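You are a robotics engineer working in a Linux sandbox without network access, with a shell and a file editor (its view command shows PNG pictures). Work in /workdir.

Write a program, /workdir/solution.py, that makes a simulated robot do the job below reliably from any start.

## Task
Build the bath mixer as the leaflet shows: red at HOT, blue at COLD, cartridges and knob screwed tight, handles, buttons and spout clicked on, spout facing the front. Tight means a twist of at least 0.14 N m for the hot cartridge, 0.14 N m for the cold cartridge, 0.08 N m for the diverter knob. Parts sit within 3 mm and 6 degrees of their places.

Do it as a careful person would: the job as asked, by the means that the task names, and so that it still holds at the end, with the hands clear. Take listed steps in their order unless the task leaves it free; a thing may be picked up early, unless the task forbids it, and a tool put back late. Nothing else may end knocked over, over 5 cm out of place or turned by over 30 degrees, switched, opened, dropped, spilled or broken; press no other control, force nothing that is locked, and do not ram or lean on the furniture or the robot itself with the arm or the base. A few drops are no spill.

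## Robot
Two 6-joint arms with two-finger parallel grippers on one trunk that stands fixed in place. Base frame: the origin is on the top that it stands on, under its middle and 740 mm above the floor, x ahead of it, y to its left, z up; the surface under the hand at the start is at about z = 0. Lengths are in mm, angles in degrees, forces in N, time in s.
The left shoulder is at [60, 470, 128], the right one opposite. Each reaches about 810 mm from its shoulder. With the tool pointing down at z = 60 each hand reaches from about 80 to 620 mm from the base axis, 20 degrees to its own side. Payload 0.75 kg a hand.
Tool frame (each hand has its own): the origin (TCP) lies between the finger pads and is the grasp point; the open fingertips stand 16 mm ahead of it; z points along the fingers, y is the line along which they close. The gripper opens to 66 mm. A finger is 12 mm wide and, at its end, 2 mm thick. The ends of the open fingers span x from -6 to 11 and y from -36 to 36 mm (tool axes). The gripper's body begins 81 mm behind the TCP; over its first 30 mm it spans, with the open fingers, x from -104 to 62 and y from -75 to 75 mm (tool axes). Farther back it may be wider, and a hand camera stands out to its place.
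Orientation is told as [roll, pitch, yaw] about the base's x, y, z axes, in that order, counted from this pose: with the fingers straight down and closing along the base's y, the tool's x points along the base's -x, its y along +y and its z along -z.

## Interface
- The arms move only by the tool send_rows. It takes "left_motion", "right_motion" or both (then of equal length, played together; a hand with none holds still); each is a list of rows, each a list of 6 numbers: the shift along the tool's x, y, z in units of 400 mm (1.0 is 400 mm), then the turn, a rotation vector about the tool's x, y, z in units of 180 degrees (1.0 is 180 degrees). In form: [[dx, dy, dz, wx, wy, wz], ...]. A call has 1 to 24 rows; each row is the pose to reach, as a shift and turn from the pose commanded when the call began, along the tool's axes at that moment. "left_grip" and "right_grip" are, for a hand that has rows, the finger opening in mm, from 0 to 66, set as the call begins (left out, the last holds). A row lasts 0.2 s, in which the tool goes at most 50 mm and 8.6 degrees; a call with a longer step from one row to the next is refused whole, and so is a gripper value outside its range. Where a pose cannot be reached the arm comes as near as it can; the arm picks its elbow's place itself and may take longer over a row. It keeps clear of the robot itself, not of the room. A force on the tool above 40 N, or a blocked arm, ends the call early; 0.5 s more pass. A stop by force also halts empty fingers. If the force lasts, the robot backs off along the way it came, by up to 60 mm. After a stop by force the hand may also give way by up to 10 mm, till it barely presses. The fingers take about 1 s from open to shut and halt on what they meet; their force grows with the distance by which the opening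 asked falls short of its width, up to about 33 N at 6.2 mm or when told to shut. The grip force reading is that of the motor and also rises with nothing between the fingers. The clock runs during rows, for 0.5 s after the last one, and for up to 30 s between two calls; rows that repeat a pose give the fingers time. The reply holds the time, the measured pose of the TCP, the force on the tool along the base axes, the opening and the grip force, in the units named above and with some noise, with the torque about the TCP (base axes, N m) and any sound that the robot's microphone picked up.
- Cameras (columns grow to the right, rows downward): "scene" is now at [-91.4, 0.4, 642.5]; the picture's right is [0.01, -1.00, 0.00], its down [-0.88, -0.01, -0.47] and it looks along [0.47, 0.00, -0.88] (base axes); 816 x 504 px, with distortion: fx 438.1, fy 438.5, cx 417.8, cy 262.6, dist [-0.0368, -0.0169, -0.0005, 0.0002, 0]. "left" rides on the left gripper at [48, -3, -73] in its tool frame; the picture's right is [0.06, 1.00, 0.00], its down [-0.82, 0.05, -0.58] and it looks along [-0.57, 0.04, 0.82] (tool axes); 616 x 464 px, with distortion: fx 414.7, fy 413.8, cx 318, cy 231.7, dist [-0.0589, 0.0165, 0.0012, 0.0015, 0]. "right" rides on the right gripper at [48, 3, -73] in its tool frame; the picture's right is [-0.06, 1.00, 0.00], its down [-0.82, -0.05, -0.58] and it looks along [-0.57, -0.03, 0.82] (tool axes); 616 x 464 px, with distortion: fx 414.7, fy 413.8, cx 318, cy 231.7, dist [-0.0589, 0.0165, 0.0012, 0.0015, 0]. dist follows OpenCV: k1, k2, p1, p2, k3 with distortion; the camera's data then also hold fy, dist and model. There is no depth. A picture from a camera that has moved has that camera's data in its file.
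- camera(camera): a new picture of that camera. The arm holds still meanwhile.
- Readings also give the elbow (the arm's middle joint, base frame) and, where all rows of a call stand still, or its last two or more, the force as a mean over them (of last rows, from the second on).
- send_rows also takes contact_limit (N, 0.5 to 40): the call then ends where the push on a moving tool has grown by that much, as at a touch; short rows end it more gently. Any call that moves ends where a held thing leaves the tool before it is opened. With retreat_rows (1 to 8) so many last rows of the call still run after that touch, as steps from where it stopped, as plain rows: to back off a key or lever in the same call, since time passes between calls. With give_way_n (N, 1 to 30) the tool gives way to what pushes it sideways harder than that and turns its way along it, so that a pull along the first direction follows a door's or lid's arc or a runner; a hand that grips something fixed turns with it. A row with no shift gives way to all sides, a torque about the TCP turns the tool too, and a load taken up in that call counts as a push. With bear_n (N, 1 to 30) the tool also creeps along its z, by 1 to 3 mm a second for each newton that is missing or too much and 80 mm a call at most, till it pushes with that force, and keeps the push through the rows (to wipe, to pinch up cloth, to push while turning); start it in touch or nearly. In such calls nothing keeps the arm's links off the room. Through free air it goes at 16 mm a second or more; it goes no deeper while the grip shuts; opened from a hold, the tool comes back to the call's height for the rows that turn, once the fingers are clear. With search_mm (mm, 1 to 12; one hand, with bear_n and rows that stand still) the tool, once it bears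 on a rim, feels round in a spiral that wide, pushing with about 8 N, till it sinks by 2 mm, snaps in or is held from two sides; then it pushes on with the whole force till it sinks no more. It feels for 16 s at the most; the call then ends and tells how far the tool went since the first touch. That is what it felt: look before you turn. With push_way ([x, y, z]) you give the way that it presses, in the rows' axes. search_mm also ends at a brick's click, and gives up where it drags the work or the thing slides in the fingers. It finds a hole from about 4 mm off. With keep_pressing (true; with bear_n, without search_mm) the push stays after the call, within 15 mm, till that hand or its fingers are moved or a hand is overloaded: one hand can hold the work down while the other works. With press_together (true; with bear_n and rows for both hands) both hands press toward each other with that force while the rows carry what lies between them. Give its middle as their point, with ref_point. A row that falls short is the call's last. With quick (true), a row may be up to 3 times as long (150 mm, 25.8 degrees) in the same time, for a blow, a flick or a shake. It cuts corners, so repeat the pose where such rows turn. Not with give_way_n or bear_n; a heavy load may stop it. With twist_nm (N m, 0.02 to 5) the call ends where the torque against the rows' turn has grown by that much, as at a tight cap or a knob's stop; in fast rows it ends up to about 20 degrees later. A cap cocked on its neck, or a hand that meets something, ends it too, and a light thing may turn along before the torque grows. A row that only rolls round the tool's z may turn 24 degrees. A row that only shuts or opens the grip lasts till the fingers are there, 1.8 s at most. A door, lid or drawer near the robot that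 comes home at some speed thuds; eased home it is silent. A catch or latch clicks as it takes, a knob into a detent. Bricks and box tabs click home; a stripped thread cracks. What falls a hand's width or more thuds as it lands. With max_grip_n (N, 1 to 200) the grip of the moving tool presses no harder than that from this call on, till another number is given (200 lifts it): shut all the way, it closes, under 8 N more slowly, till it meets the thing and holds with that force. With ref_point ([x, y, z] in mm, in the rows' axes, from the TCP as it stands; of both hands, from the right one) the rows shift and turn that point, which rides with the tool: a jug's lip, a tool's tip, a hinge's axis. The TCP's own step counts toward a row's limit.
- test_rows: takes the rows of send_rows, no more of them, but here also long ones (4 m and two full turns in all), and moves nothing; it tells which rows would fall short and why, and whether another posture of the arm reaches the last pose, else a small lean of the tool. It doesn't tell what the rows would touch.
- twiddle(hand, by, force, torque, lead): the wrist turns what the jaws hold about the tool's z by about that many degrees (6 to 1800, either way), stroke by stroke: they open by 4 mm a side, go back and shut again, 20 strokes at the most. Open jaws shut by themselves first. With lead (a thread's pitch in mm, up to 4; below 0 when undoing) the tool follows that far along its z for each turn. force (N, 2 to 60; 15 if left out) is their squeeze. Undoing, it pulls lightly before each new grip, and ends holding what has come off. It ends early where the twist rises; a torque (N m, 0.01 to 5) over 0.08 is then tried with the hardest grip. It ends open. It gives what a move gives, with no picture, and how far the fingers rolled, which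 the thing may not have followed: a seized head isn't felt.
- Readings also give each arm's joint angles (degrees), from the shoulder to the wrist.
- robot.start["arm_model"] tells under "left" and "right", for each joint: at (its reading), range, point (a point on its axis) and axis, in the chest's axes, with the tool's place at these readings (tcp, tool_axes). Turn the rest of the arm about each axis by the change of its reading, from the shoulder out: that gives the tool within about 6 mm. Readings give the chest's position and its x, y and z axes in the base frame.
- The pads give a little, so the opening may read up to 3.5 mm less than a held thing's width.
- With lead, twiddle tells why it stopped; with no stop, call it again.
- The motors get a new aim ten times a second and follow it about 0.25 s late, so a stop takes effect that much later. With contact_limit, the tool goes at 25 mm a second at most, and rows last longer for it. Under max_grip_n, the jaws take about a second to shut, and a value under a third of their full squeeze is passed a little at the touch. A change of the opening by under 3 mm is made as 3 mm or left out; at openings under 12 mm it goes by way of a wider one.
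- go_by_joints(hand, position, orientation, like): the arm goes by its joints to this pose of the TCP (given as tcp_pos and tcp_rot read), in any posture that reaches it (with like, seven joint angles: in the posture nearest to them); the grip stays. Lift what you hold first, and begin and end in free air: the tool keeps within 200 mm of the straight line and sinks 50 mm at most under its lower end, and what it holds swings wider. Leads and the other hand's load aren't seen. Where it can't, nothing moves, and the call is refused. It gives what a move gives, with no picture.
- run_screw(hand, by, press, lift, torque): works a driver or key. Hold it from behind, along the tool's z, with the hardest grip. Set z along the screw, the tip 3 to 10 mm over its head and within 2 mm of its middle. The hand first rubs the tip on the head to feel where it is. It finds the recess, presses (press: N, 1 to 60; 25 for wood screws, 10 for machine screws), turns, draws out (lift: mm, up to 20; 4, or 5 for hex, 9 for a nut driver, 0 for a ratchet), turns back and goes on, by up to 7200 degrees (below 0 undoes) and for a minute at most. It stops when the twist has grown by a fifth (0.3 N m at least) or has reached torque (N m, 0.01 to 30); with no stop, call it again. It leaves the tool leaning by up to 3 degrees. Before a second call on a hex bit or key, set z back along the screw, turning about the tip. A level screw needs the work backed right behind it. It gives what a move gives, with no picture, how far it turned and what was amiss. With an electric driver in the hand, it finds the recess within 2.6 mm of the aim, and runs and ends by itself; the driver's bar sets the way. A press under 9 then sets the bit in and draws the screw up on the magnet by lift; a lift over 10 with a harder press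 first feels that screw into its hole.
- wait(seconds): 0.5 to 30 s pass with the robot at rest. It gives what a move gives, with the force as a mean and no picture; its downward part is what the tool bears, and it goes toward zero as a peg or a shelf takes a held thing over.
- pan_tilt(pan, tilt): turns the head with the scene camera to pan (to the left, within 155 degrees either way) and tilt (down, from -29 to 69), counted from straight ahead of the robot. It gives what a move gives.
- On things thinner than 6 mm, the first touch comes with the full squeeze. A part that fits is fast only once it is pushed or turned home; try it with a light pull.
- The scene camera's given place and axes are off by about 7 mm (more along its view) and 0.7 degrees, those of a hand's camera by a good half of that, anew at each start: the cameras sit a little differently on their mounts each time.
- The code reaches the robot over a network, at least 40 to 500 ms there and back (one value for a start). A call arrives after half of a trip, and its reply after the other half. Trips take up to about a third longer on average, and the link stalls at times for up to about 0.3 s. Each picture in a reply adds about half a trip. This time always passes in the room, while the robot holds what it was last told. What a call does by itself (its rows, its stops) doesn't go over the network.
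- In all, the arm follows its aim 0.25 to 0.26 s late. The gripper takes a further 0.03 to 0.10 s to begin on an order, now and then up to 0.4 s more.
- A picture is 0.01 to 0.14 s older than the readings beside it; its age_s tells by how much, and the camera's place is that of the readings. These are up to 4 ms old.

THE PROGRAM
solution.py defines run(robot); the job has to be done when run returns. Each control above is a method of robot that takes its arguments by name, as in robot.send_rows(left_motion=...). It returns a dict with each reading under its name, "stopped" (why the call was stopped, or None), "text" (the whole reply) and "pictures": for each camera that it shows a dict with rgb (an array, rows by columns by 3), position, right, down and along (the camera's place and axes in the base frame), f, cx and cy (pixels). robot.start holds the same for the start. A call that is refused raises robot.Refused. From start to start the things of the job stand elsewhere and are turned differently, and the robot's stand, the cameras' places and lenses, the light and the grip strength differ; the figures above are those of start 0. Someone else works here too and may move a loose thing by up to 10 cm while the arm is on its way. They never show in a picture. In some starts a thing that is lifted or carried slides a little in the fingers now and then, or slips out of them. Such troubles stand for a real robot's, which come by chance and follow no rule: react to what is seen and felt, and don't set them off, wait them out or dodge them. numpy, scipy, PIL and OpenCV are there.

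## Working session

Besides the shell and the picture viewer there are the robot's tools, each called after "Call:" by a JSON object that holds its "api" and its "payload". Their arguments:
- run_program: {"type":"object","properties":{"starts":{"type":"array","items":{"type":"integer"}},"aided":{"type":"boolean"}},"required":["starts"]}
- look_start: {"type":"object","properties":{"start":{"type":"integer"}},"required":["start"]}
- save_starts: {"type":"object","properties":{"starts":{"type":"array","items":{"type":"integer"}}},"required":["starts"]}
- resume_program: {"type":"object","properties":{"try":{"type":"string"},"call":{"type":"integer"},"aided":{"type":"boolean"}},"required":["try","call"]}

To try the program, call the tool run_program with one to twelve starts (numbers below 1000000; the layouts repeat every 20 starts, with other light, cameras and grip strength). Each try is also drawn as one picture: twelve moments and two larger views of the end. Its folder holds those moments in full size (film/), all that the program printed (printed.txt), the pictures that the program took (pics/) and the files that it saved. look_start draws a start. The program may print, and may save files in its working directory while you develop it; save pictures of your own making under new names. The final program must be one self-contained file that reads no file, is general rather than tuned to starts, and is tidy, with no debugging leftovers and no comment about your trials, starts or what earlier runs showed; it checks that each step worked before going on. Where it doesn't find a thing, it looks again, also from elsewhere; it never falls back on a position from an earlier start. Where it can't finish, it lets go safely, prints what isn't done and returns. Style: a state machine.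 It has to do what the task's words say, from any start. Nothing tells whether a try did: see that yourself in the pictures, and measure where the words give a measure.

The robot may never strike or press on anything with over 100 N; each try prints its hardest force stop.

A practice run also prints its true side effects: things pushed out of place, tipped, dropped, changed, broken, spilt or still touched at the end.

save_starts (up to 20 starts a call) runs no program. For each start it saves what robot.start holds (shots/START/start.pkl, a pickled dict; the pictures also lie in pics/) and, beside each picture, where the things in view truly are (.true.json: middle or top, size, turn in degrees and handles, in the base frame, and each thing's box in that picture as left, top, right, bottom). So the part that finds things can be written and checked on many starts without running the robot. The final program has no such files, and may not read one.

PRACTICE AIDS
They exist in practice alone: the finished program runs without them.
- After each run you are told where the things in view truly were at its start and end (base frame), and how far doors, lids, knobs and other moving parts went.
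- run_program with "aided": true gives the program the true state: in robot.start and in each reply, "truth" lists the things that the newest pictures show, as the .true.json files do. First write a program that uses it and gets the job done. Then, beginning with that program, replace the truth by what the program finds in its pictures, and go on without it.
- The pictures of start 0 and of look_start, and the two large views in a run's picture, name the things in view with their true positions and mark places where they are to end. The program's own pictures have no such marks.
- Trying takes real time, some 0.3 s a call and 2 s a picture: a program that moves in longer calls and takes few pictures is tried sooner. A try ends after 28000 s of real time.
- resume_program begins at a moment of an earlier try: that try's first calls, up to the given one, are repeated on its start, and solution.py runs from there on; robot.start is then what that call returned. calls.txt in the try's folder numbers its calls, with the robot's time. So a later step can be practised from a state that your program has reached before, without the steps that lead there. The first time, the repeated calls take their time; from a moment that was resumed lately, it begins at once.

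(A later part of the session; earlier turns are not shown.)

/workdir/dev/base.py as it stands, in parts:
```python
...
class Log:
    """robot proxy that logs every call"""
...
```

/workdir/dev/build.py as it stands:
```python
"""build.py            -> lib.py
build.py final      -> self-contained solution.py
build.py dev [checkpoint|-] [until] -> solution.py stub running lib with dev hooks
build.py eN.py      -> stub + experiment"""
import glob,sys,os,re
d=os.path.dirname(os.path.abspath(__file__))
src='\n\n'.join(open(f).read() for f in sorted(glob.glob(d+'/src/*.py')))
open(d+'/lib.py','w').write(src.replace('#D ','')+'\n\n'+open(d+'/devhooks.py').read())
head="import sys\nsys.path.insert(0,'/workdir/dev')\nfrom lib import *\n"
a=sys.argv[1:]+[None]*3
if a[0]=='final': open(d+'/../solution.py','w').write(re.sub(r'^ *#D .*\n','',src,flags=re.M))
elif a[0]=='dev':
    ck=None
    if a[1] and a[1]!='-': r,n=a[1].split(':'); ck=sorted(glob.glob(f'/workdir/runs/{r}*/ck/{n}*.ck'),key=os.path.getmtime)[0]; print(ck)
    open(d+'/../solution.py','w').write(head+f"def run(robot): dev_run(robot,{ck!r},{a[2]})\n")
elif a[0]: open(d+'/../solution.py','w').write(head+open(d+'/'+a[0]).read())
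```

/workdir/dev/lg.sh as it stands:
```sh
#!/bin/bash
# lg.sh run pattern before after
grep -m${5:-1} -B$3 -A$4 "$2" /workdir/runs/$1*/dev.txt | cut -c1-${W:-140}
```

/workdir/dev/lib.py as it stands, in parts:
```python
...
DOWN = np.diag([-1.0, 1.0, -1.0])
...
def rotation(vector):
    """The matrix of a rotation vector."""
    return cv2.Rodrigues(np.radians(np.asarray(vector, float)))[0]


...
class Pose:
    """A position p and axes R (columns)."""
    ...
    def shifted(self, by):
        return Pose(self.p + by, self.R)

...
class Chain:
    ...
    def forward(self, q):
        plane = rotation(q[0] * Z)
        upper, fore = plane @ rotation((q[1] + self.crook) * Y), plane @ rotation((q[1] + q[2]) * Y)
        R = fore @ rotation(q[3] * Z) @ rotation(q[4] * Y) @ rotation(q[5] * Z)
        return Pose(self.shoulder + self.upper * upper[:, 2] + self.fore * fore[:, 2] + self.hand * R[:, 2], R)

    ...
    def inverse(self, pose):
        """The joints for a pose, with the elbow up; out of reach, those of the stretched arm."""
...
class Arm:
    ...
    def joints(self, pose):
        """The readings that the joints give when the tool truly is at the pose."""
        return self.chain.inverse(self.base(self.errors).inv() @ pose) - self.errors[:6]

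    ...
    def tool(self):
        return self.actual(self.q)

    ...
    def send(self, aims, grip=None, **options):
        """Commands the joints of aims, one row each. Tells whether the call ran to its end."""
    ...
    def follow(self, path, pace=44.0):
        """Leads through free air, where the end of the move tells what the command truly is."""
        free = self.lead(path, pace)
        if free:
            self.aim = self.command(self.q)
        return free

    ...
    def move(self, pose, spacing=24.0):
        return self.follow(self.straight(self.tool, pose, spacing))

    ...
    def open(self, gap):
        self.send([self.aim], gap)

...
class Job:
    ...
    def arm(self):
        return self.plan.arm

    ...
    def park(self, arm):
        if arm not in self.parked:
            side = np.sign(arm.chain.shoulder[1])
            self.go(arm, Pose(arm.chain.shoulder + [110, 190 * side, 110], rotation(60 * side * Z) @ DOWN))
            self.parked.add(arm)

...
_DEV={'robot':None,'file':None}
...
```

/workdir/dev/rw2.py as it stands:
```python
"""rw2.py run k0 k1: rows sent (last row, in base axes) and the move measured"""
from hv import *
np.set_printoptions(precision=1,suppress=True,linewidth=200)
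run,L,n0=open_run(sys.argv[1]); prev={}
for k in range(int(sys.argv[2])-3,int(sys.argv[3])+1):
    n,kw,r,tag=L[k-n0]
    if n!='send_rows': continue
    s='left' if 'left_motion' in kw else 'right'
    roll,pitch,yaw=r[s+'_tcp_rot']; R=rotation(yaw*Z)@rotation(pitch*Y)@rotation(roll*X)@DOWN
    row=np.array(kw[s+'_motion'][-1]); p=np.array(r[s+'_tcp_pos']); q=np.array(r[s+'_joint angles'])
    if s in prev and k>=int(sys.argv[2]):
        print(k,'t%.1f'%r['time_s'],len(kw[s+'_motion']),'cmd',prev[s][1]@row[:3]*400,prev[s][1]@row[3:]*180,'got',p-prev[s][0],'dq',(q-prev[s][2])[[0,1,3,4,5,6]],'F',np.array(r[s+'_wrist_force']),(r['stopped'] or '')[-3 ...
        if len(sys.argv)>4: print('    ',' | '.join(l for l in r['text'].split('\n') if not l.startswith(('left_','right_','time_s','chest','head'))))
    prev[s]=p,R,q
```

```bash
cd /workdir/dev; python3 gm6.py 2 102 174 210 219 39 | cut -c1-150
```

```text
-- [  8. -11. 108.  -0.  83.   8.] play [0.53 0.46]
31 12 dc [-51.59  62.67 -10.51] dq [-51.83  61.86 -10.28] off centre [-0.53  0.46 -0.13] z 200.1 [9.5, 1.9, 4.2] -11.3
32 14 dc [ 56.9  -80.46  23.93] dq [ 56.48 -79.48  23.7 ] off centre [ 0.64 -0.55  0.1 ] z 182.7 [0.1, -0.8, 1.9] 45.1
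33 3 dc [ 3.72 -0.65 -3.68] dq [ 3.31  0.07 -3.92] off centre [ 1.09 -1.26  0.34] z 150.6 [-18.5, 14.4, -6.9] 48.4
34 2 dc [-0.42  1.27 -0.67] dq [ 0.03  1.08 -0.88] off centre [ 0.64 -1.06  0.55] z 144.8 [2.5, -2.4, 0.6] 48.6
35 2 dc [-0.97  2.3  -1.34] dq [ 0.14  1.43 -0.99] off centre [-0.46 -0.19  0.2 ] z 136.1 [20.8, -15.7, 5.4] 48.7
36 2 dc [-1.65  3.58 -2.4 ] dq [-1.29  3.37 -2.04] off centre [-0.83  0.02 -0.15] z 131.3 [24.2, -18.5, 5.0] 47.3
37 3 dc [-1.05  2.57 -1.92] dq [-1.    2.45 -1.81] off centre [-0.89  0.14 -0.27] z 128.3 [23.9, -17.7, 4.5] 46.4
38 3 dc [-0.15  0.86 -0.71] dq [-0.29  1.18 -0.98] off centre [-0.74 -0.18  0.  ] z 125.0 [22.9, -18.1, 3.5] 46.0
39 2 dc [ 0.76 -0.31  0.31] dq [-0.14  0.99 -0.63] off centre [ 0.15 -1.48  0.94] z 121.2 [19.1, -15.1, 2.9] 45.9
-- [-2.  3. 92. -0. 85. -2.] play [0.64 0.46]
94 23 dc [-20.72  17.53   3.94] dq [-20.21  16.67   3.89] off centre [-0.64  0.46  0.13] z 198.7 [13.1, 0.2, 2.2] 3.1
95 15 dc [ 41.99 -62.71  20.6 ] dq [ 41.3  -62.6   20.78] off centre [ 0.57  0.33 -0.05] z 185.4 [-19.4, 12.0, -8.1] 44.4
96 4 dc [-4.92 13.59 -9.58] dq [-3.58 13.2  -9.32] off centre [-0.8   0.73 -0.31] z 151.5 [22.5, -14.9, 5.6] 40.8
97 2 dc [ 0.52 -0.47 -0.11] dq [-0.15  0.3  -0.24] off centre [-0.14 -0.04 -0.18] z 151.3 [-1.7, 1.4, -2.1] 40.8
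98 2 dc [ 0.62 -0.67  0.04] dq [ 0.08 -0.16 -0.14] off centre [ 0.41 -0.54  0.  ] z 151.4 [-3.0, 2.8, -1.6] 40.8
99 1 dc [ 0.56 -0.56  0.17] dq [ 0.03 -0.02 -0.24] off centre [ 0.94 -1.09  0.41] z 151.2 [-3.0, 3.4, -2.0] 40.8
100 5 dc [ 0.65  0.54 -0.28] dq [ 0.51 -0.26  0.07] off centre [ 1.1  -0.28  0.07] z 147.8 [-11.3, 7.6, -2.0] 41.3
101 4 dc [-0.12  1.77 -1.01] dq [ 0.1   2.12 -1.5 ] off centre [ 0.88 -0.63  0.56] z 135.8 [8.0, -5.2, 4.2] 41.4
102 2 dc [-0.78  0.88 -0.73] dq [-0.03  0.58 -0.56] off centre [ 0.13 -0.33  0.39] z 133.0 [17.6, -10.9, 3.6] 41.4
-- [-37. -18. 114.   0.  83. -37.] play [0.48 0.46]
166 12 dc [-40.71  38.     3.65] dq [-40.92  37.77   3.28] off centre [-0.48  0.46  0.13] z 198.5 [7.5, -4.9, 2.5] -17.7
167 14 dc [ 62.44 -85.58  22.89] dq [ 60.69 -82.16  21.49] off centre [ 2.11 -2.98  1.52] z 184.4 [-22.5, -5.1, -8.4] 43.2
168 3 dc [-4.27 12.24 -8.96] dq [-1.55  9.41 -7.38] off centre [-0.61 -0.13 -0.06] z 150.7 [27.0, 5.1, 5.8] 41.5
169 2 dc [-0.61  1.58 -1.22] dq [-0.36  1.12 -0.84] off centre [-0.87  0.33 -0.44] z 148.3 [26.4, 4.8, 5.5] 41.2
170 2 dc [-0.38  1.16 -0.96] dq [-1.13  2.52 -2.07] off centre [-0.13 -1.03  0.68] z 145.8 [26.1, 4.4, 4.4] 40.0
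171 1 dc [ 0.47 -0.39  0.28] dq [-0.04  0.13 -0.09] off centre [ 0.38 -1.55  1.04] z 145.5 [17.5, 1.6, 2.8] 40.0
172 6 dc [ 1.36  0.21 -0.68] dq [-0.03  0.43 -0.75] off centre [ 1.77 -1.76  1.12] z 143.6 [-0.9, 0.3, 2.5] 40.0
173 2 dc [-0.05  0.46 -0.41] dq [ 0.12 -0.   -0.12] off centre [ 1.61 -1.3   0.83] z 142.5 [5.1, 1.0, 5.0] 40.0
174 2 dc [-1.35  0.75 -0.77] dq [-0.04  0.89 -0.85] off centre [ 0.3  -1.44  0.91] z 138.2 [20.6, 3.9, 3.4] 40.0
-- [11.  4. 90.  0. 86. 11.] play [0.65 0.46]
202 12 dc [-19.78  15.85   3.96] dq [-19.22  14.7    4.  ] off centre [-0.65  0.46  0.13] z 201.3 [12.1, 2.0, 1.9] 4.1
203 14 dc [ 41.14 -61.24  20.4 ] dq [ 39.23 -58.62  19.62] off centre [ 1.75 -2.18  0.91] z 184.4 [-20.2, -2.3, -5.7] 43.3
204 3 dc [-4.29 12.27 -9.2 ] dq [-1.95 10.1  -8.38] off centre [-0.59  0.    0.09] z 150.9 [27.4, 4.5, 5.4] 41.3
205 3 dc [-0.17  0.89 -0.58] dq [-0.45  1.24 -0.7 ] off centre [-0.32 -0.34  0.21] z 148.7 [3.0, 0.1, -2.9] 40.9
206 3 dc [ 1.96  0.22 -0.36] dq [ 0.47 -0.03 -0.17] off centre [ 1.17 -0.09  0.02] z 144.4 [3.2, 0.5, 4.1] 41.4
207 3 dc [-2.2   1.38 -1.16] dq [-0.23  0.93 -0.9 ] off centre [-0.8   0.35 -0.24] z 141.7 [27.0, 4.5, 4.8] 41.1
208 3 dc [-0.28  1.28 -1.02] dq [-0.48  1.62 -1.32] off centre [-0.61  0.02  0.06] z 137.8 [26.8, 4.3, 4.3] 40.7
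209 8 dc [ 1.7   0.86 -0.79] dq [ 0.05  2.01 -1.57] off centre [ 1.04 -1.13  0.83] z 126.8 [13.0, 2.0, 3.5] 40.8
210 2 dc [-0.95  1.01 -0.93] dq [ 0.13 -0.05 -0.3 ] off centre [-0.04 -0.08  0.21] z 125.8 [17.6, 2.3, 4.3] 40.8
-- [-53.  -5. 101.   0.  84. -53.] play [0.58 0.46]
211 20 dc [-45.48  53.92  -8.33] dq [-45.57  53.38  -7.99] off centre [-0.58  0.46 -0.13] z 200.8 [6.0, -9.1, 4.0] -4.7
212 14 dc [ 50.46 -73.35  23.09] dq [ 51.04 -74.92  23.94] off centre [-0.51  2.   -0.98] z 184.5 [-20.8, 3.5, -7.7] 46.4
213 3 dc [ 2.67  2.61 -4.67] dq [ 2.09  2.96 -4.95] off centre [ 0.1   1.66 -0.7 ] z 149.5 [-2.3, 0.1, 3.1] 48.4
214 3 dc [-2.2   1.29 -1.01] dq [-0.71  2.   -1.5 ] off centre [-1.39  0.96 -0.22] z 146.1 [29.5, -5.5, 6.2] 47.8
215 3 dc [-0.08  0.74 -0.56] dq [-1.21  2.87 -1.75] off centre [-0.27 -1.17  0.98] z 143.1 [29.6, -4.7, 4.8] 46.6
216 3 dc [ 2.67 -1.96  0.65] dq [ 1.35 -2.09  1.04] off centre [ 1.07 -1.04  0.59] z 140.8 [-5.5, -0.2, 0.5] 47.8
217 5 dc [-2.63  3.21 -1.86] dq [-1.18  3.16 -1.98] off centre [-0.38 -0.99  0.71] z 136.0 [16.7, -2.7, 0.8] 46.7
218 9 dc [ 1.43  1.65 -1.27] dq [ 0.08  1.77 -0.94] off centre [ 0.97 -1.1   0.38] z 126.1 [-22.5, 3.6, -5.7] 46.7
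219 2 dc [-0.89  0.66  0.  ] dq [ 0.04 -0.   -0.14] off centre [ 0.04 -0.43  0.52] z 125.7 [0.7, 0.2, -1.1] 46.8
```

```bash
cd /workdir/dev; cat > e31.py <<'E'
import lib
from base import Log
def run(robot):
    robot=lib._DEV['robot']=Log(robot); job=Job(robot); arm=job.arms[0]; job.park(job.arms[1])
    h=-20
    P=lambda r,z:Pose(arm.chain.shoulder*[1,1,0]+rotation(h*Z)@[r,0,z],rotation(h*Z)@DOWN)
    arm.follow(list(np.linspace(arm.q,arm.joints(P(480,200)),12)[1:])); arm.move(P(555,175)); arm.move(P(555,160))
    def step(tag,d,n=1):
        a0,q0=arm.aim.copy(),arm.q.copy()
        arm.send([arm.chain.inverse(arm.chain.forward(arm.aim).shifted(rotation(h*Z)@d))]*n)
        print(tag,np.round((arm.aim-a0)[[1,2,4]],2),np.round((arm.q-q0)[[1,2,4]],2),np.round((arm.aim-arm.q)[[1,2,4]],2),arm.q[2].round(1),np.round(rotation(-h*Z)@(arm.tool.p-P(555,0).p),1),np.round(rotation(-h*Z)@arm.reply['left_wrist_force'])[[0,2]])
    for i in range(3): step('still',np.zeros(3),5)
    for i in range(16): step('down',-1.*Z)
    for i in range(8): step('out',.5*X)
    for i in range(12): step('in',-.5*X)
    for i in range(14): step('up',2.*Z)
E
python3 build.py e31.py
```

```text
(no output)
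```

Call:
{"api": "run_program", "payload": {"starts": [2]}}

```text
start 2: the program ran to its end; ended at 62 s after 59 calls; force stops 0; side effects: none; picture: runs/030_start2/film.png
truly, at the start (base frame, mm): valve seat middle [124.0, 332.0, 6.0], turned -25.0 degrees; valve shroud middle [289.0, 281.0, 14.0], turned -143.0 degrees; valve seat middle [374.0, 395.0, 6.0], turned 118.0 degrees; valve shroud middle [520.0, 197.0, 14.0], turned -69.0 degrees; spout collar middle [228.0, -285.0, 6.0], turned 66.0 degrees; hot cartridge middle [406.0, 298.0, 35.0], turned -80.0 degrees; hot cross handle middle [270.0, 364.0, 14.0], turned 23.0 degrees; hot index button middle [424.0, 195.0, 20.0], turned -80.0 degrees; cold cartridge middle [416.0, 244.0, 35.0], turned -80.0 degrees; cold cross handle middle [145.0, 209.0, 14.0], turned 94.0 degrees; cold index button middle [432.0, 151.0, 20.0], turned -80.0 degrees; bath spout middle [352.0, -316.0, 62.0], turned -118.0 degrees; diverter knob middle [145.0, -319.0, 15.0], turned -131.0 degrees; bath mixer body middle [370.0, -50.0, 42.0], turned -90.0 degrees; cartridge block middle [419.0, 224.0, 9.0], turned -80.0 degrees; spout block middle [354.0, -317.0, 36.0], turned -118.0 degrees
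truly, at the end (base frame, mm): valve seat middle [124.0, 332.0, 6.0], turned -25.0 degrees; valve shroud middle [289.0, 281.0, 14.0], turned -143.0 degrees; valve seat middle [374.0, 395.0, 6.0], turned 118.0 degrees; valve shroud middle [520.0, 197.0, 14.0], turned -69.0 degrees; spout collar middle [228.0, -285.0, 6.0], turned 66.0 degrees; hot cartridge middle [406.0, 298.0, 35.0], turned -80.0 degrees; hot cross handle middle [270.0, 364.0, 14.0], turned 23.0 degrees; hot index button middle [424.0, 195.0, 20.0], turned -80.0 degrees; cold cartridge middle [416.0, 244.0, 35.0], turned -80.0 degrees; cold cross handle middle [145.0, 209.0, 14.0], turned 94.0 degrees; cold index button middle [432.0, 151.0, 20.0], turned -80.0 degrees; bath spout middle [352.0, -316.0, 62.0], turned -118.0 degrees; diverter knob middle [145.0, -319.0, 15.0], turned -131.0 degrees; cartridge block middle [419.0, 224.0, 9.0], turned -80.0 degrees; mixer leaflet middle [679.0, -106.0, 133.0], turned -91.0 degrees; bath mixer body middle [370.0, -50.0, 42.0], turned -90.0 degrees
[-0.63 -0.5   0.05] 29.9 [  1.5   2.  158.8] [-18.  -3.]
in [-0.29  0.54 -0.25] [0. 0. 0.] [-0.91  0.04 -0.21] 29.9 [  1.5   2.  158.8] [-16.  -4.]
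in [-0.28  0.53 -0.25] [ 0.01  0.88 -0.49] [-1.2  -0.32  0.03] 30.8 [  1.1   1.8 154.2] [18.  6.]
in [-0.27  0.51 -0.24] [-0.06  0.26 -0.11] [-1.42 -0.07 -0.1 ] 31.1 [  0.8   1.7 153.4] [19.  5.]
in [-0.27  0.5  -0.23] [ 0.08  0.31 -0.19] [-1.77  0.12 -0.14] 31.4 [  0.8   1.8 151. ] [23.  6.]
in [-0.26  0.49 -0.23] [-0.18  1.31 -0.63] [-1.85 -0.7   0.26] 32.7 [ -0.3   1.6 146. ] [29.  6.]
in [-0.25  0.48 -0.22] [-0.01  0.04 -0.03] [-2.09 -0.26  0.07] 32.7 [ -0.3   1.6 145.9] [30.  6.]
in [-0.25  0.47 -0.22] [0. 0. 0.] [-2.34  0.2  -0.15] 32.7 [ -0.3   1.6 145.9] [29.  7.]
in [-0.24  0.46 -0.21] [-0.51  0.88 -0.37] [-2.07 -0.22  0.01] 33.6 [ -1.4   1.7 146.3] [29.  6.]
in [-0.24  0.45 -0.21] [-0.01  0.04 -0.03] [-2.31  0.19 -0.17] 33.6 [ -1.4   1.7 146.2] [30.  5.]
in [-0.24  0.44 -0.2 ] [0. 0. 0.] [-2.54  0.62 -0.37] 33.6 [ -1.4   1.7 146.2] [29.  5.]
in [-0.23  0.43 -0.2 ] [-0.43  0.9  -0.47] [-2.34  0.15 -0.09] 34.5 [ -2.2   1.7 145.7] [30.  5.]
up [ 0.2  -0.76  0.56] [-0.13  0.29  0.15] [-2.01 -0.9   0.32] 34.8 [ -3.5   1.7 145.5] [ 2. -5.]
up [ 0.22 -0.8   0.58] [-0.15 -0.73  0.58] [-1.64 -0.97  0.32] 34.1 [ -3.7   1.6 150.7] [-7. -6.]
up [ 0.24 -0.83  0.6 ] [ 0.15 -0.46  0.31] [-1.56 -1.33  0.61] 33.6 [ -3.6   1.8 151.6] [ 5. -3.]
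up [ 0.26 -0.87  0.62] [-0.12 -1.26  0.98] [-1.19 -0.94  0.25] 32.4 [ -3.9   1.7 159.2] [-8. -6.]
up [ 0.28 -0.92  0.64] [-0.02 -0.1   0.22] [-0.89 -1.76  0.66] 32.3 [ -4.5   1.7 159.9] [-6. -5.]
up [ 0.31 -0.97  0.66] [-0.16 -1.24  0.8 ] [-0.42 -1.49  0.53] 31.0 [ -4.5   1.8 167.8] [-19.  -8.]
up [ 0.34 -1.03  0.69] [ 0.19 -1.51  1.02] [-0.27 -1.01  0.2 ] 29.5 [ -4.6   1.5 173.7] [-24.  -8.]
up [ 0.37 -1.1   0.73] [ 0.11 -0.48  0.27] [-0.   -1.64  0.66] 29.0 [ -4.5   1.7 175.1] [-23.  -8.]
up [ 0.42 -1.19  0.77] [ 0.53 -1.48  0.95] [-0.12 -1.35  0.48] 27.6 [ -4.3   1.8 177.5] [-22.  -8.]
up [ 0.47 -1.3   0.83] [ 0.62 -1.42  0.8 ] [-0.27 -1.23  0.51] 26.1 [ -3.7   1.6 178.7] [-10.  -2.]
up [ 0.55 -1.45  0.9 ] [ 0.22 -0.91  0.78] [ 0.05 -1.77  0.63] 25.2 [ -4.5   1.8 181.1] [-22.  -7.]
up [ 0.65 -1.66  1.01] [ 1.11 -2.62  1.51] [-0.41 -0.81  0.13] 22.6 [ -3.9   1.7 183.5] [-20.  -7.]
up [ 0.81 -1.98  1.17] [ 0.34 -0.95  0.5 ] [ 0.06 -1.84  0.8 ] 21.7 [ -3.7   1.6 184.9] [-18.  -5.]
up [ 1.13 -2.62  1.49] [ 2.01 -4.31  2.3 ] [-0.82 -0.16 -0.  ] 17.4 [ -2.8   0.3 186.8] [-12.  -4.]
```

```bash
cat /workdir/runs/030_start2/printed.txt | cut -c1-130
```

```text
still [ 0.  0. -0.] [-0.38  0.7  -0.41] [-1.8  -0.77  0.28] 25.5 [ -0.6   1.7 162.2] [28.  6.]
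still [ 0. -0. -0.] [0. 0. 0.] [-1.8  -0.77  0.28] 25.5 [ -0.6   1.7 162.2] [28.  5.]
still [ 0.  0. -0.] [0. 0. 0.] [-1.8  -0.77  0.28] 25.5 [ -0.6   1.7 162.2] [28.  6.]
down [-0.24  0.66 -0.42] [ 0.04 -0.09 -0.06] [-2.09 -0.02 -0.08] 25.4 [ -0.1   1.8 162.2] [27.  6.]
down [-0.23  0.63 -0.41] [-0.73  1.66 -0.84] [-1.59 -1.05  0.36] 27.1 [ -1.2   1.6 160.8] [28.  6.]
down [-0.21  0.6  -0.39] [-0.02  0.15 -0.12] [-1.78 -0.59  0.08] 27.2 [ -1.1   1.7 160.3] [28.  6.]
down [-0.2   0.58 -0.38] [ 0.1   0.13 -0.23] [-2.08 -0.14 -0.07] 27.4 [ -0.5   1.9 158.7] [29.  6.]
down [-0.19  0.56 -0.37] [-0.46  1.07 -0.61] [-1.81 -0.65  0.17] 28.4 [ -1.    1.7 157.7] [ 9. -1.]
down [-0.18  0.54 -0.36] [ 0.01  0.12 -0.13] [-2.   -0.23 -0.06] 28.6 [ -0.8   1.8 157. ] [29.  5.]
down [-0.17  0.52 -0.35] [ 0.1   0.24 -0.24] [-2.27  0.05 -0.17] 28.8 [ -0.4   1.7 154.8] [29.  6.]
down [-0.16  0.5  -0.34] [-0.19  0.35 -0.26] [-2.24  0.21 -0.25] 29.1 [ -0.4   1.7 154.9] [29.  6.]
down [-0.15  0.49 -0.33] [-0.81  1.63 -0.92] [-1.59 -0.93  0.33] 30.8 [ -1.4   2.  154.4] [11. -0.]
down [-0.15  0.47 -0.33] [ 0.38 -0.29  0.01] [-2.12 -0.16 -0.01] 30.5 [ -0.6   1.7 152.2] [28.  6.]
down [-0.14  0.46 -0.32] [-0.02  0.08 -0.06] [-2.23  0.22 -0.27] 30.6 [ -0.6   1.7 152. ] [30.  6.]
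down [-0.13  0.45 -0.31] [-0.37  1.08 -0.71] [-2.   -0.41  0.13] 31.6 [ -0.8   1.9 150. ] [29.  6.]
down [-0.13  0.44 -0.31] [-0.12  0.37 -0.26] [-2.02 -0.35  0.08] 32.0 [ -0.9   1.7 149.2] [30.  6.]
down [-0.12  0.43 -0.3 ] [-0.15  0.47 -0.33] [-1.99 -0.39  0.1 ] 32.5 [ -1.    1.7 148.2] [29.  6.]
down [-0.12  0.42 -0.3 ] [-0.1   0.37 -0.28] [-2.02 -0.35  0.08] 32.9 [ -1.    1.7 147.2] [31.  5.]
down [-0.11  0.41 -0.29] [-0.09  0.37 -0.27] [-2.04 -0.31  0.06] 33.2 [ -1.    1.7 146.2] [30.  6.]
out [ 0.25 -0.47  0.22] [0. 0. 0.] [-1.79 -0.77  0.28] 33.2 [ -1.    1.7 146.2] [17.  2.]
out [ 0.25 -0.48  0.22] [-0.01 -0.2   0.21] [-1.52 -1.05  0.29] 33.0 [ -1.2   1.7 147.3] [-8. -6.]
out [ 0.26 -0.49  0.23] [ 0.06 -0.72  0.27] [-1.32 -0.82  0.25] 32.3 [ -0.3   1.6 150.5] [-13.  -7.]
out [ 0.27 -0.5   0.23] [ 0.01 -0.04  0.03] [-1.06 -1.28  0.45] 32.3 [ -0.3   1.6 150.6] [-12.  -6.]
out [ 0.27 -0.51  0.24] [-0.1  -0.87  0.46] [-0.69 -0.92  0.23] 31.4 [  0.1   1.9 156. ] [-21.  -7.]
out [ 0.28 -0.53  0.25] [-0.05 -0.41  0.16] [-0.37 -1.03  0.32] 31.0 [  0.5   1.7 158.6] [-24.  -8.]
out [ 0.29 -0.54  0.25] [ 0.01 -0.04  0.03] [-0.09 -1.53  0.54] 30.9 [  0.5   1.7 158.7] [-24.  -8.]
out [ 0.29 -0.56  0.26] [ 0.48 -0.93  0.45] [-0.28 -1.16  0.36] 30.0 [  1.4   2.  158.8] [-23.  -8.]
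in [-0.29  0.56 -0.26] [ 0.05 -0.1   0.05] [-0.63 -0.5   0.05] 29.9 [  1.5   2.  158.8] [-18.  -3.]
in [-0.29  0.54 -0.25] [0. 0. 0.] [-0.91  0.04 -0.21] 29.9 [  1.5   2.  158.8] [-16.  -4.]
in [-0.28  0.53 -0.25] [ 0.01  0.88 -0.49] [-1.2  -0.32  0.03] 30.8 [  1.1   1.8 154.2] [18.  6.]
in [-0.27  0.51 -0.24] [-0.06  0.26 -0.11] [-1.42 -0.07 -0.1 ] 31.1 [  0.8   1.7 153.4] [19.  5.]
in [-0.27  0.5  -0.23] [ 0.08  0.31 -0.19] [-1.77  0.12 -0.14] 31.4 [  0.8   1.8 151. ] [23.  6.]
in [-0.26  0.49 -0.23] [-0.18  1.31 -0.63] [-1.85 -0.7   0.26] 32.7 [ -0.3   1.6 146. ] [29.  6.]
in [-0.25  0.48 -0.22] [-0.01  0.04 -0.03] [-2.09 -0.26  0.07] 32.7 [ -0.3   1.6 145.9] [30.  6.]
in [-0.25  0.47 -0.22] [0. 0. 0.] [-2.34  0.2  -0.15] 32.7 [ -0.3   1.6 145.9] [29.  7.]
in [-0.24  0.46 -0.21] [-0.51  0.88 -0.37] [-2.07 -0.22  0.01] 33.6 [ -1.4   1.7 146.3] [29.  6.]
in [-0.24  0.45 -0.21] [-0.01  0.04 -0.03] [-2.31  0.19 -0.17] 33.6 [ -1.4   1.7 146.2] [30.  5.]
in [-0.24  0.44 -0.2 ] [0. 0. 0.] [-2.54  0.62 -0.37] 33.6 [ -1.4   1.7 146.2] [29.  5.]
in [-0.23  0.43 -0.2 ] [-0.43  0.9  -0.47] [-2.34  0.15 -0.09] 34.5 [ -2.2   1.7 145.7] [30.  5.]
up [ 0.2  -0.76  0.56] [-0.13  0.29  0.15] [-2.01 -0.9   0.32] 34.8 [ -3.5   1.7 145.5] [ 2. -5.]
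up [ 0.22 -0.8   0.58] [-0.15 -0.73  0.58] [-1.64 -0.97  0.32] 34.1 [ -3.7   1.6 150.7] [-7. -6.]
up [ 0.24 -0.83  0.6 ] [ 0.15 -0.46  0.31] [-1.56 -1.33  0.61] 33.6 [ -3.6   1.8 151.6] [ 5. -3.]
up [ 0.26 -0.87  0.62] [-0.12 -1.26  0.98] [-1.19 -0.94  0.25] 32.4 [ -3.9   1.7 159.2] [-8. -6.]
up [ 0.28 -0.92  0.64] [-0.02 -0.1   0.22] [-0.89 -1.76  0.66] 32.3 [ -4.5   1.7 159.9] [-6. -5.]
up [ 0.31 -0.97  0.66] [-0.16 -1.24  0.8 ] [-0.42 -1.49  0.53] 31.0 [ -4.5   1.8 167.8] [-19.  -8.]
up [ 0.34 -1.03  0.69] [ 0.19 -1.51  1.02] [-0.27 -1.01  0.2 ] 29.5 [ -4.6   1.5 173.7] [-24.  -8.]
up [ 0.37 -1.1   0.73] [ 0.11 -0.48  0.27] [-0.   -1.64  0.66] 29.0 [ -4.5   1.7 175.1] [-23.  -8.]
up [ 0.42 -1.19  0.77] [ 0.53 -1.48  0.95] [-0.12 -1.35  0.48] 27.6 [ -4.3   1.8 177.5] [-22.  -8.]
up [ 0.47 -1.3   0.83] [ 0.62 -1.42  0.8 ] [-0.27 -1.23  0.51] 26.1 [ -3.7   1.6 178.7] [-10.  -2.]
up [ 0.55 -1.45  0.9 ] [ 0.22 -0.91  0.78] [ 0.05 -1.77  0.63] 25.2 [ -4.5   1.8 181.1] [-22.  -7.]
up [ 0.65 -1.66  1.01] [ 1.11 -2.62  1.51] [-0.41 -0.81  0.13] 22.6 [ -3.9   1.7 183.5] [-20.  -7.]
up [ 0.81 -1.98  1.17] [ 0.34 -0.95  0.5 ] [ 0.06 -1.84  0.8 ] 21.7 [ -3.7   1.6 184.9] [-18.  -5.]
up [ 1.13 -2.62  1.49] [ 2.01 -4.31  2.3 ] [-0.82 -0.16 -0.  ] 17.4 [ -2.8   0.3 186.8] [-12.  -4.]
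```

```bash
cd /workdir/dev; cat > e31.py <<'E'
import lib
from base import Log
def run(robot):
    robot=lib._DEV['robot']=Log(robot); job=Job(robot); arm=job.arms[0]; job.park(job.arms[1])
    h=-20
    P=lambda r,z:Pose(arm.chain.shoulder*[1,1,0]+rotation(h*Z)@[r,0,z],rotation(h*Z)@DOWN)
    arm.follow(list(np.linspace(arm.q,arm.joints(P(480,200)),12)[1:]))
    f=open('dev.txt','w')
    for r in (555,450):
      for pattern in ([0],[.3,0],[.8,0],[2,0],[.8,-.8,.8,0]):
        arm.move(P(r,175)); arm.move(P(r,160)); E=[];T=[]
        for i in range(12):
            a=arm.chain.inverse(arm.chain.forward(arm.aim).shifted(-.7*Z))
            arm.send([a+[0,0,0,0,0,w] for w in pattern]); E.append(arm.aim-arm.q); T.append(rotation(-h*Z)@(arm.tool.p-P(r,-.7*i).p))
        E=np.array(E); print(r,pattern,'std',E[2:].std(0).round(2),np.std(T[2:],0).round(2),'elbow',E[:,2].round(1),file=f)
      for pattern in ([0],[.3,0],[.8,0],[2,0]):
        T=[]
        for i in range(12):
            a=arm.aim+[.04,0,0,0,0,0]
            arm.send([a+[0,0,0,0,0,w] for w in pattern]); T.append((arm.aim-arm.q)[0]*np.radians(r))
        print(r,pattern,'waist',np.round(T,1),file=f)
E
python3 build.py e31.py
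```

```text
(no output)
```

Call:
{"api": "run_program", "payload": {"starts": [2]}}

```text
start 2: the program ran to its end; ended at 255 s after 240 calls; force stops 0; side effects: none; picture: runs/031_start2/film.png
truly, at the start (base frame, mm): valve seat middle [124.0, 332.0, 6.0], turned -25.0 degrees; valve shroud middle [289.0, 281.0, 14.0], turned -143.0 degrees; valve seat middle [374.0, 395.0, 6.0], turned 118.0 degrees; valve shroud middle [520.0, 197.0, 14.0], turned -69.0 degrees; spout collar middle [228.0, -285.0, 6.0], turned 66.0 degrees; hot cartridge middle [406.0, 298.0, 35.0], turned -80.0 degrees; hot cross handle middle [270.0, 364.0, 14.0], turned 23.0 degrees; hot index button middle [424.0, 195.0, 20.0], turned -80.0 degrees; cold cartridge middle [416.0, 244.0, 35.0], turned -80.0 degrees; cold cross handle middle [145.0, 209.0, 14.0], turned 94.0 degrees; cold index button middle [432.0, 151.0, 20.0], turned -80.0 degrees; bath spout middle [352.0, -316.0, 62.0], turned -118.0 degrees; diverter knob middle [145.0, -319.0, 15.0], turned -131.0 degrees; bath mixer body middle [370.0, -50.0, 42.0], turned -90.0 degrees; cartridge block middle [419.0, 224.0, 9.0], turned -80.0 degrees; spout block middle [354.0, -317.0, 36.0], turned -118.0 degrees
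truly, at the end (base frame, mm): valve seat middle [124.0, 332.0, 6.0], turned -25.0 degrees; valve shroud middle [289.0, 281.0, 14.0], turned -143.0 degrees; valve seat middle [374.0, 395.0, 6.0], turned 118.0 degrees; valve shroud middle [520.0, 197.0, 14.0], turned -69.0 degrees; spout collar middle [228.0, -285.0, 6.0], turned 66.0 degrees; hot cartridge middle [406.0, 298.0, 35.0], turned -80.0 degrees; hot cross handle middle [270.0, 364.0, 14.0], turned 23.0 degrees; hot index button middle [424.0, 195.0, 20.0], turned -80.0 degrees; cold cartridge middle [416.0, 244.0, 35.0], turned -80.0 degrees; cold cross handle middle [145.0, 209.0, 14.0], turned 94.0 degrees; cold index button middle [432.0, 151.0, 20.0], turned -80.0 degrees; bath spout middle [352.0, -316.0, 62.0], turned -118.0 degrees; diverter knob middle [145.0, -319.0, 15.0], turned -131.0 degrees; cartridge block middle [419.0, 224.0, 9.0], turned -80.0 degrees; bath mixer body middle [370.0, -50.0, 42.0], turned -90.0 degrees
```

```bash
cat /workdir/runs/031_start2/dev.txt | cut -c1-200
```

```text
555 [0] std [0.01 0.19 0.46 0.   0.28 0.01] [0.27 0.11 0.57] elbow [-0.4 -0.7 -0.4  0.  -0.1 -0.7  0.1  0.4  0.1 -1.  -0.9 -0.3]
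555 [0.3, 0] std [0.   0.16 0.28 0.   0.16 0.  ] [0.26 0.04 1.07] elbow [ 0.2  0.3  0.3  0.4 -0.1  0.3  0.5  0.7  0.6  0.9  0.5  0.8]
555 [0.8, 0] std [0.03 0.21 0.53 0.04 0.33 0.12] [0.43 0.15 1.94] elbow [-0.8 -0.2  0.5 -0.3 -1.4 -0.4 -0.4 -0.5  0.2 -0.2  0.6 -0.3]
555 [2, 0] std [0.02 0.26 0.63 0.07 0.36 0.09] [0.7  0.27 3.39] elbow [ 1.6 -0.1  1.2  1.6  0.5  0.9  1.8  0.4  0.2  1.8  2.   1.7]
555 [0.8, -0.8, 0.8, 0] std [0.05 0.21 0.88 0.08 0.51 0.13] [0.39 0.49 3.36] elbow [-1.1  0.4 -2.2 -2.5 -1.9  0.3  0.2 -0.9 -0.8 -0.7 -1.2 -1.1]
555 [0] waist [0.5 0.9 1.1 1.5 1.4 1.8 2.1 2.  2.4 2.4 2.4 2.8]
555 [0.3, 0] waist [2.3 1.9 1.4 1.8 1.3 0.8 0.7 1.3 1.  1.3 1.7 1.7]
555 [0.8, 0] waist [ 1.4  2.  -0.2  0.4  0.8  1.3  1.5  1.3  1.   0.3  0.8  1.1]
555 [2, 0] waist [1.4 1.6 1.3 1.4 0.5 1.1 1.4 0.9 1.3 1.  1.2 0.5]
450 [0] std [0.   0.03 0.13 0.   0.08 0.  ] [0.32 0.04 0.57] elbow [ 0.   0.1  0.2  0.3  0.1  0.3 -0.   0.1  0.1  0.2  0.  -0.2]
450 [0.3, 0] std [0.08 0.05 0.08 0.   0.1  0.08] [0.25 0.61 0.52] elbow [-0.1 -0.1  0.  -0.2 -0.1 -0.1 -0.1 -0.1 -0.3 -0.1 -0.1 -0.2]
450 [0.8, 0] std [0.01 0.03 0.16 0.   0.08 0.01] [0.38 0.06 0.88] elbow [ 0.  -0.  -0.4 -0.3 -0.1  0.  -0.1 -0.  -0.1 -0.   0.2 -0.1]
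450 [2, 0] std [0.02 0.05 0.24 0.06 0.2  0.17] [0.51 0.14 0.97] elbow [-0.7 -0.6 -0.5 -0.4 -0.6 -1.1 -1.1 -0.9 -1.  -0.9 -0.7 -0.6]
450 [0.8, -0.8, 0.8, 0] std [0.04 0.03 0.09 0.06 0.14 0.09] [0.2  0.4  0.43] elbow [-0.3 -0.4 -0.4 -0.3 -0.3 -0.3 -0.2 -0.2 -0.1 -0.5 -0.3 -0.2]
450 [0] waist [1.1 1.4 1.7 1.9 2.3 2.5 2.5 2.8 3.1 3.2 2.6 2.3]
450 [0.3, 0] waist [2.  2.3 1.7 2.  2.3 1.6 1.9 1.1 1.4 1.7 1.9 2.2]
450 [0.8, 0] waist [2.6 2.3 2.1 2.4 2.7 1.9 2.2 2.5 2.  2.3 2.6 2. ]
450 [2, 0] waist [2.3 2.6 2.  2.3 2.  2.4 2.7 2.6 2.3 2.2 2.5 2.3]
```

```bash
cd /workdir/dev
./lg.sh 028_start45 "INSERT spout" 6 42; python3 hv.py 028_start45 661,664,674,677,689 1 0,0,616,464 3
```

```text
656 -- GRASP spout t 1103.5
658 seen [2.3 3.6 -0.1] -0.29 0.56 0.41 0.00
662 at grasp [-0.1 -0.3 -0.2]
664 grip 21.2 32.9
666 held [-0.5 -0.2 1.4] [-0.0 -0.2 -0.0] 0.29 0.25 0.13 0.00 21.2
666 -- CARRY spout t 1116.2
669 -- INSERT spout t 1125.6
670 held [1.4 1.5 2.7] [0.1 -0.1 -0.2] 0.38 0.32 0.16 0.00 21.2
670 body [-0.1 -1.9 1.2] 0.14 0.59 386
671 lined up [2.7 2.2 -1.0]
672 lowered [1.2 1.4 14.0] 5.5 7.5
673 lowered [-1.6 1.1 13.7] 10.7 10.6
674 held [-0.1 -0.1 1.0] [0.3 -0.9 0.3] 0.44 0.18 0.16 0.00 21.2
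674 body [0.3 2.0 1.1] 0.03 0.62 334
674 inserted [-0.8 -1.0 13.0] 
675 reply t 1136.7 [5.0 13.6 5.8] 21.2 the right tool went since the first touch: [-0.5, 2.6, -13.4] | stopped in row 3 (right hand): it san
677 held [-0.7 -0.1 -1.5] [0.1 -0.5 0.1] 0.31 0.22 0.15 0.00 21.2
677 body [-0.4 -0.0 1.0] -0.02 0.60 271
677 inserted [-1.0 1.5 -0.4] 
677 -- PRESS spout t 1138.0
678 press [-2.5 2.7 1.2] [5.6 17.0 10.9] 21.2 
679 press [-2.1 3.2 1.3] [3.7 13.0 14.0] 21.2 
680 press [-2.2 3.6 0.9] [3.0 10.2 16.9] 21.2 
681 press [-2.4 4.1 0.6] [1.4 10.0 18.5] 21.2 
682 press [-2.6 4.4 0.5] [0.9 7.9 21.9] 21.2 
683 press [-3.8 5.4 -1.0] [0.4 6.7 25.9] 21.2 
684 press [-3.9 6.5 -1.3] [0.6 8.9 30.5] 21.2 
685 press [-3.4 7.1 -1.4] [0.3 8.4 35.9] 21.2 
685 -- CHECK spout t 1148.5
689 body [0.4 -0.4 0.8] -0.08 0.64 600
689 check None None None None None False
689 PRINT spout: the part is not on the body
689 -- SEARCH spout t 1153.5
693 head [320.5 43.0 8.2] -0.12 0.52 949
693 table [319.3 43.9 0.0] blo90(399,-179) blo72(369,402) MISSING spout
695 head [321.4 42.8 11.0] -0.36 0.49 951
695 table [319.3 43.9 0.0] blo90(399,-179) blo72(369,402) MISSING spout
697 head [318.7 43.7 5.9] -0.42 0.53 947
697 table [319.3 43.9 0.0] blo90(399,-179) blo72(369,402) MISSING spout
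699 head [319.2 43.2 6.8] -0.43 0.49 953
699 table [319.3 43.9 0.0] blo90(399,-179) blo72(369,402) MISSING spout
701 head [324.1 44.6 13.5] -0.26 0.53 962
701 table [319.3 43.9 0.0] blo90(399,-179) blo72(369,402) MISSING spout
703 head [317.1 44.7 3.5] -0.32 0.55 917
703 table [319.3 43.9 0.0] blo90(399,-179) blo72(369,402) MISSING spout
705 head [321.5 43.3 9.1] -0.17 0.51 949
705 table [319.3 43.9 0.0] blo90(399,-179) blo72(369,402) MISSING spout
705 -- SCOUT spout t 1164.1
708 table [319.3 43.9 0.0] blo90(399,-179) blo72(369,402) MISSING spout
```

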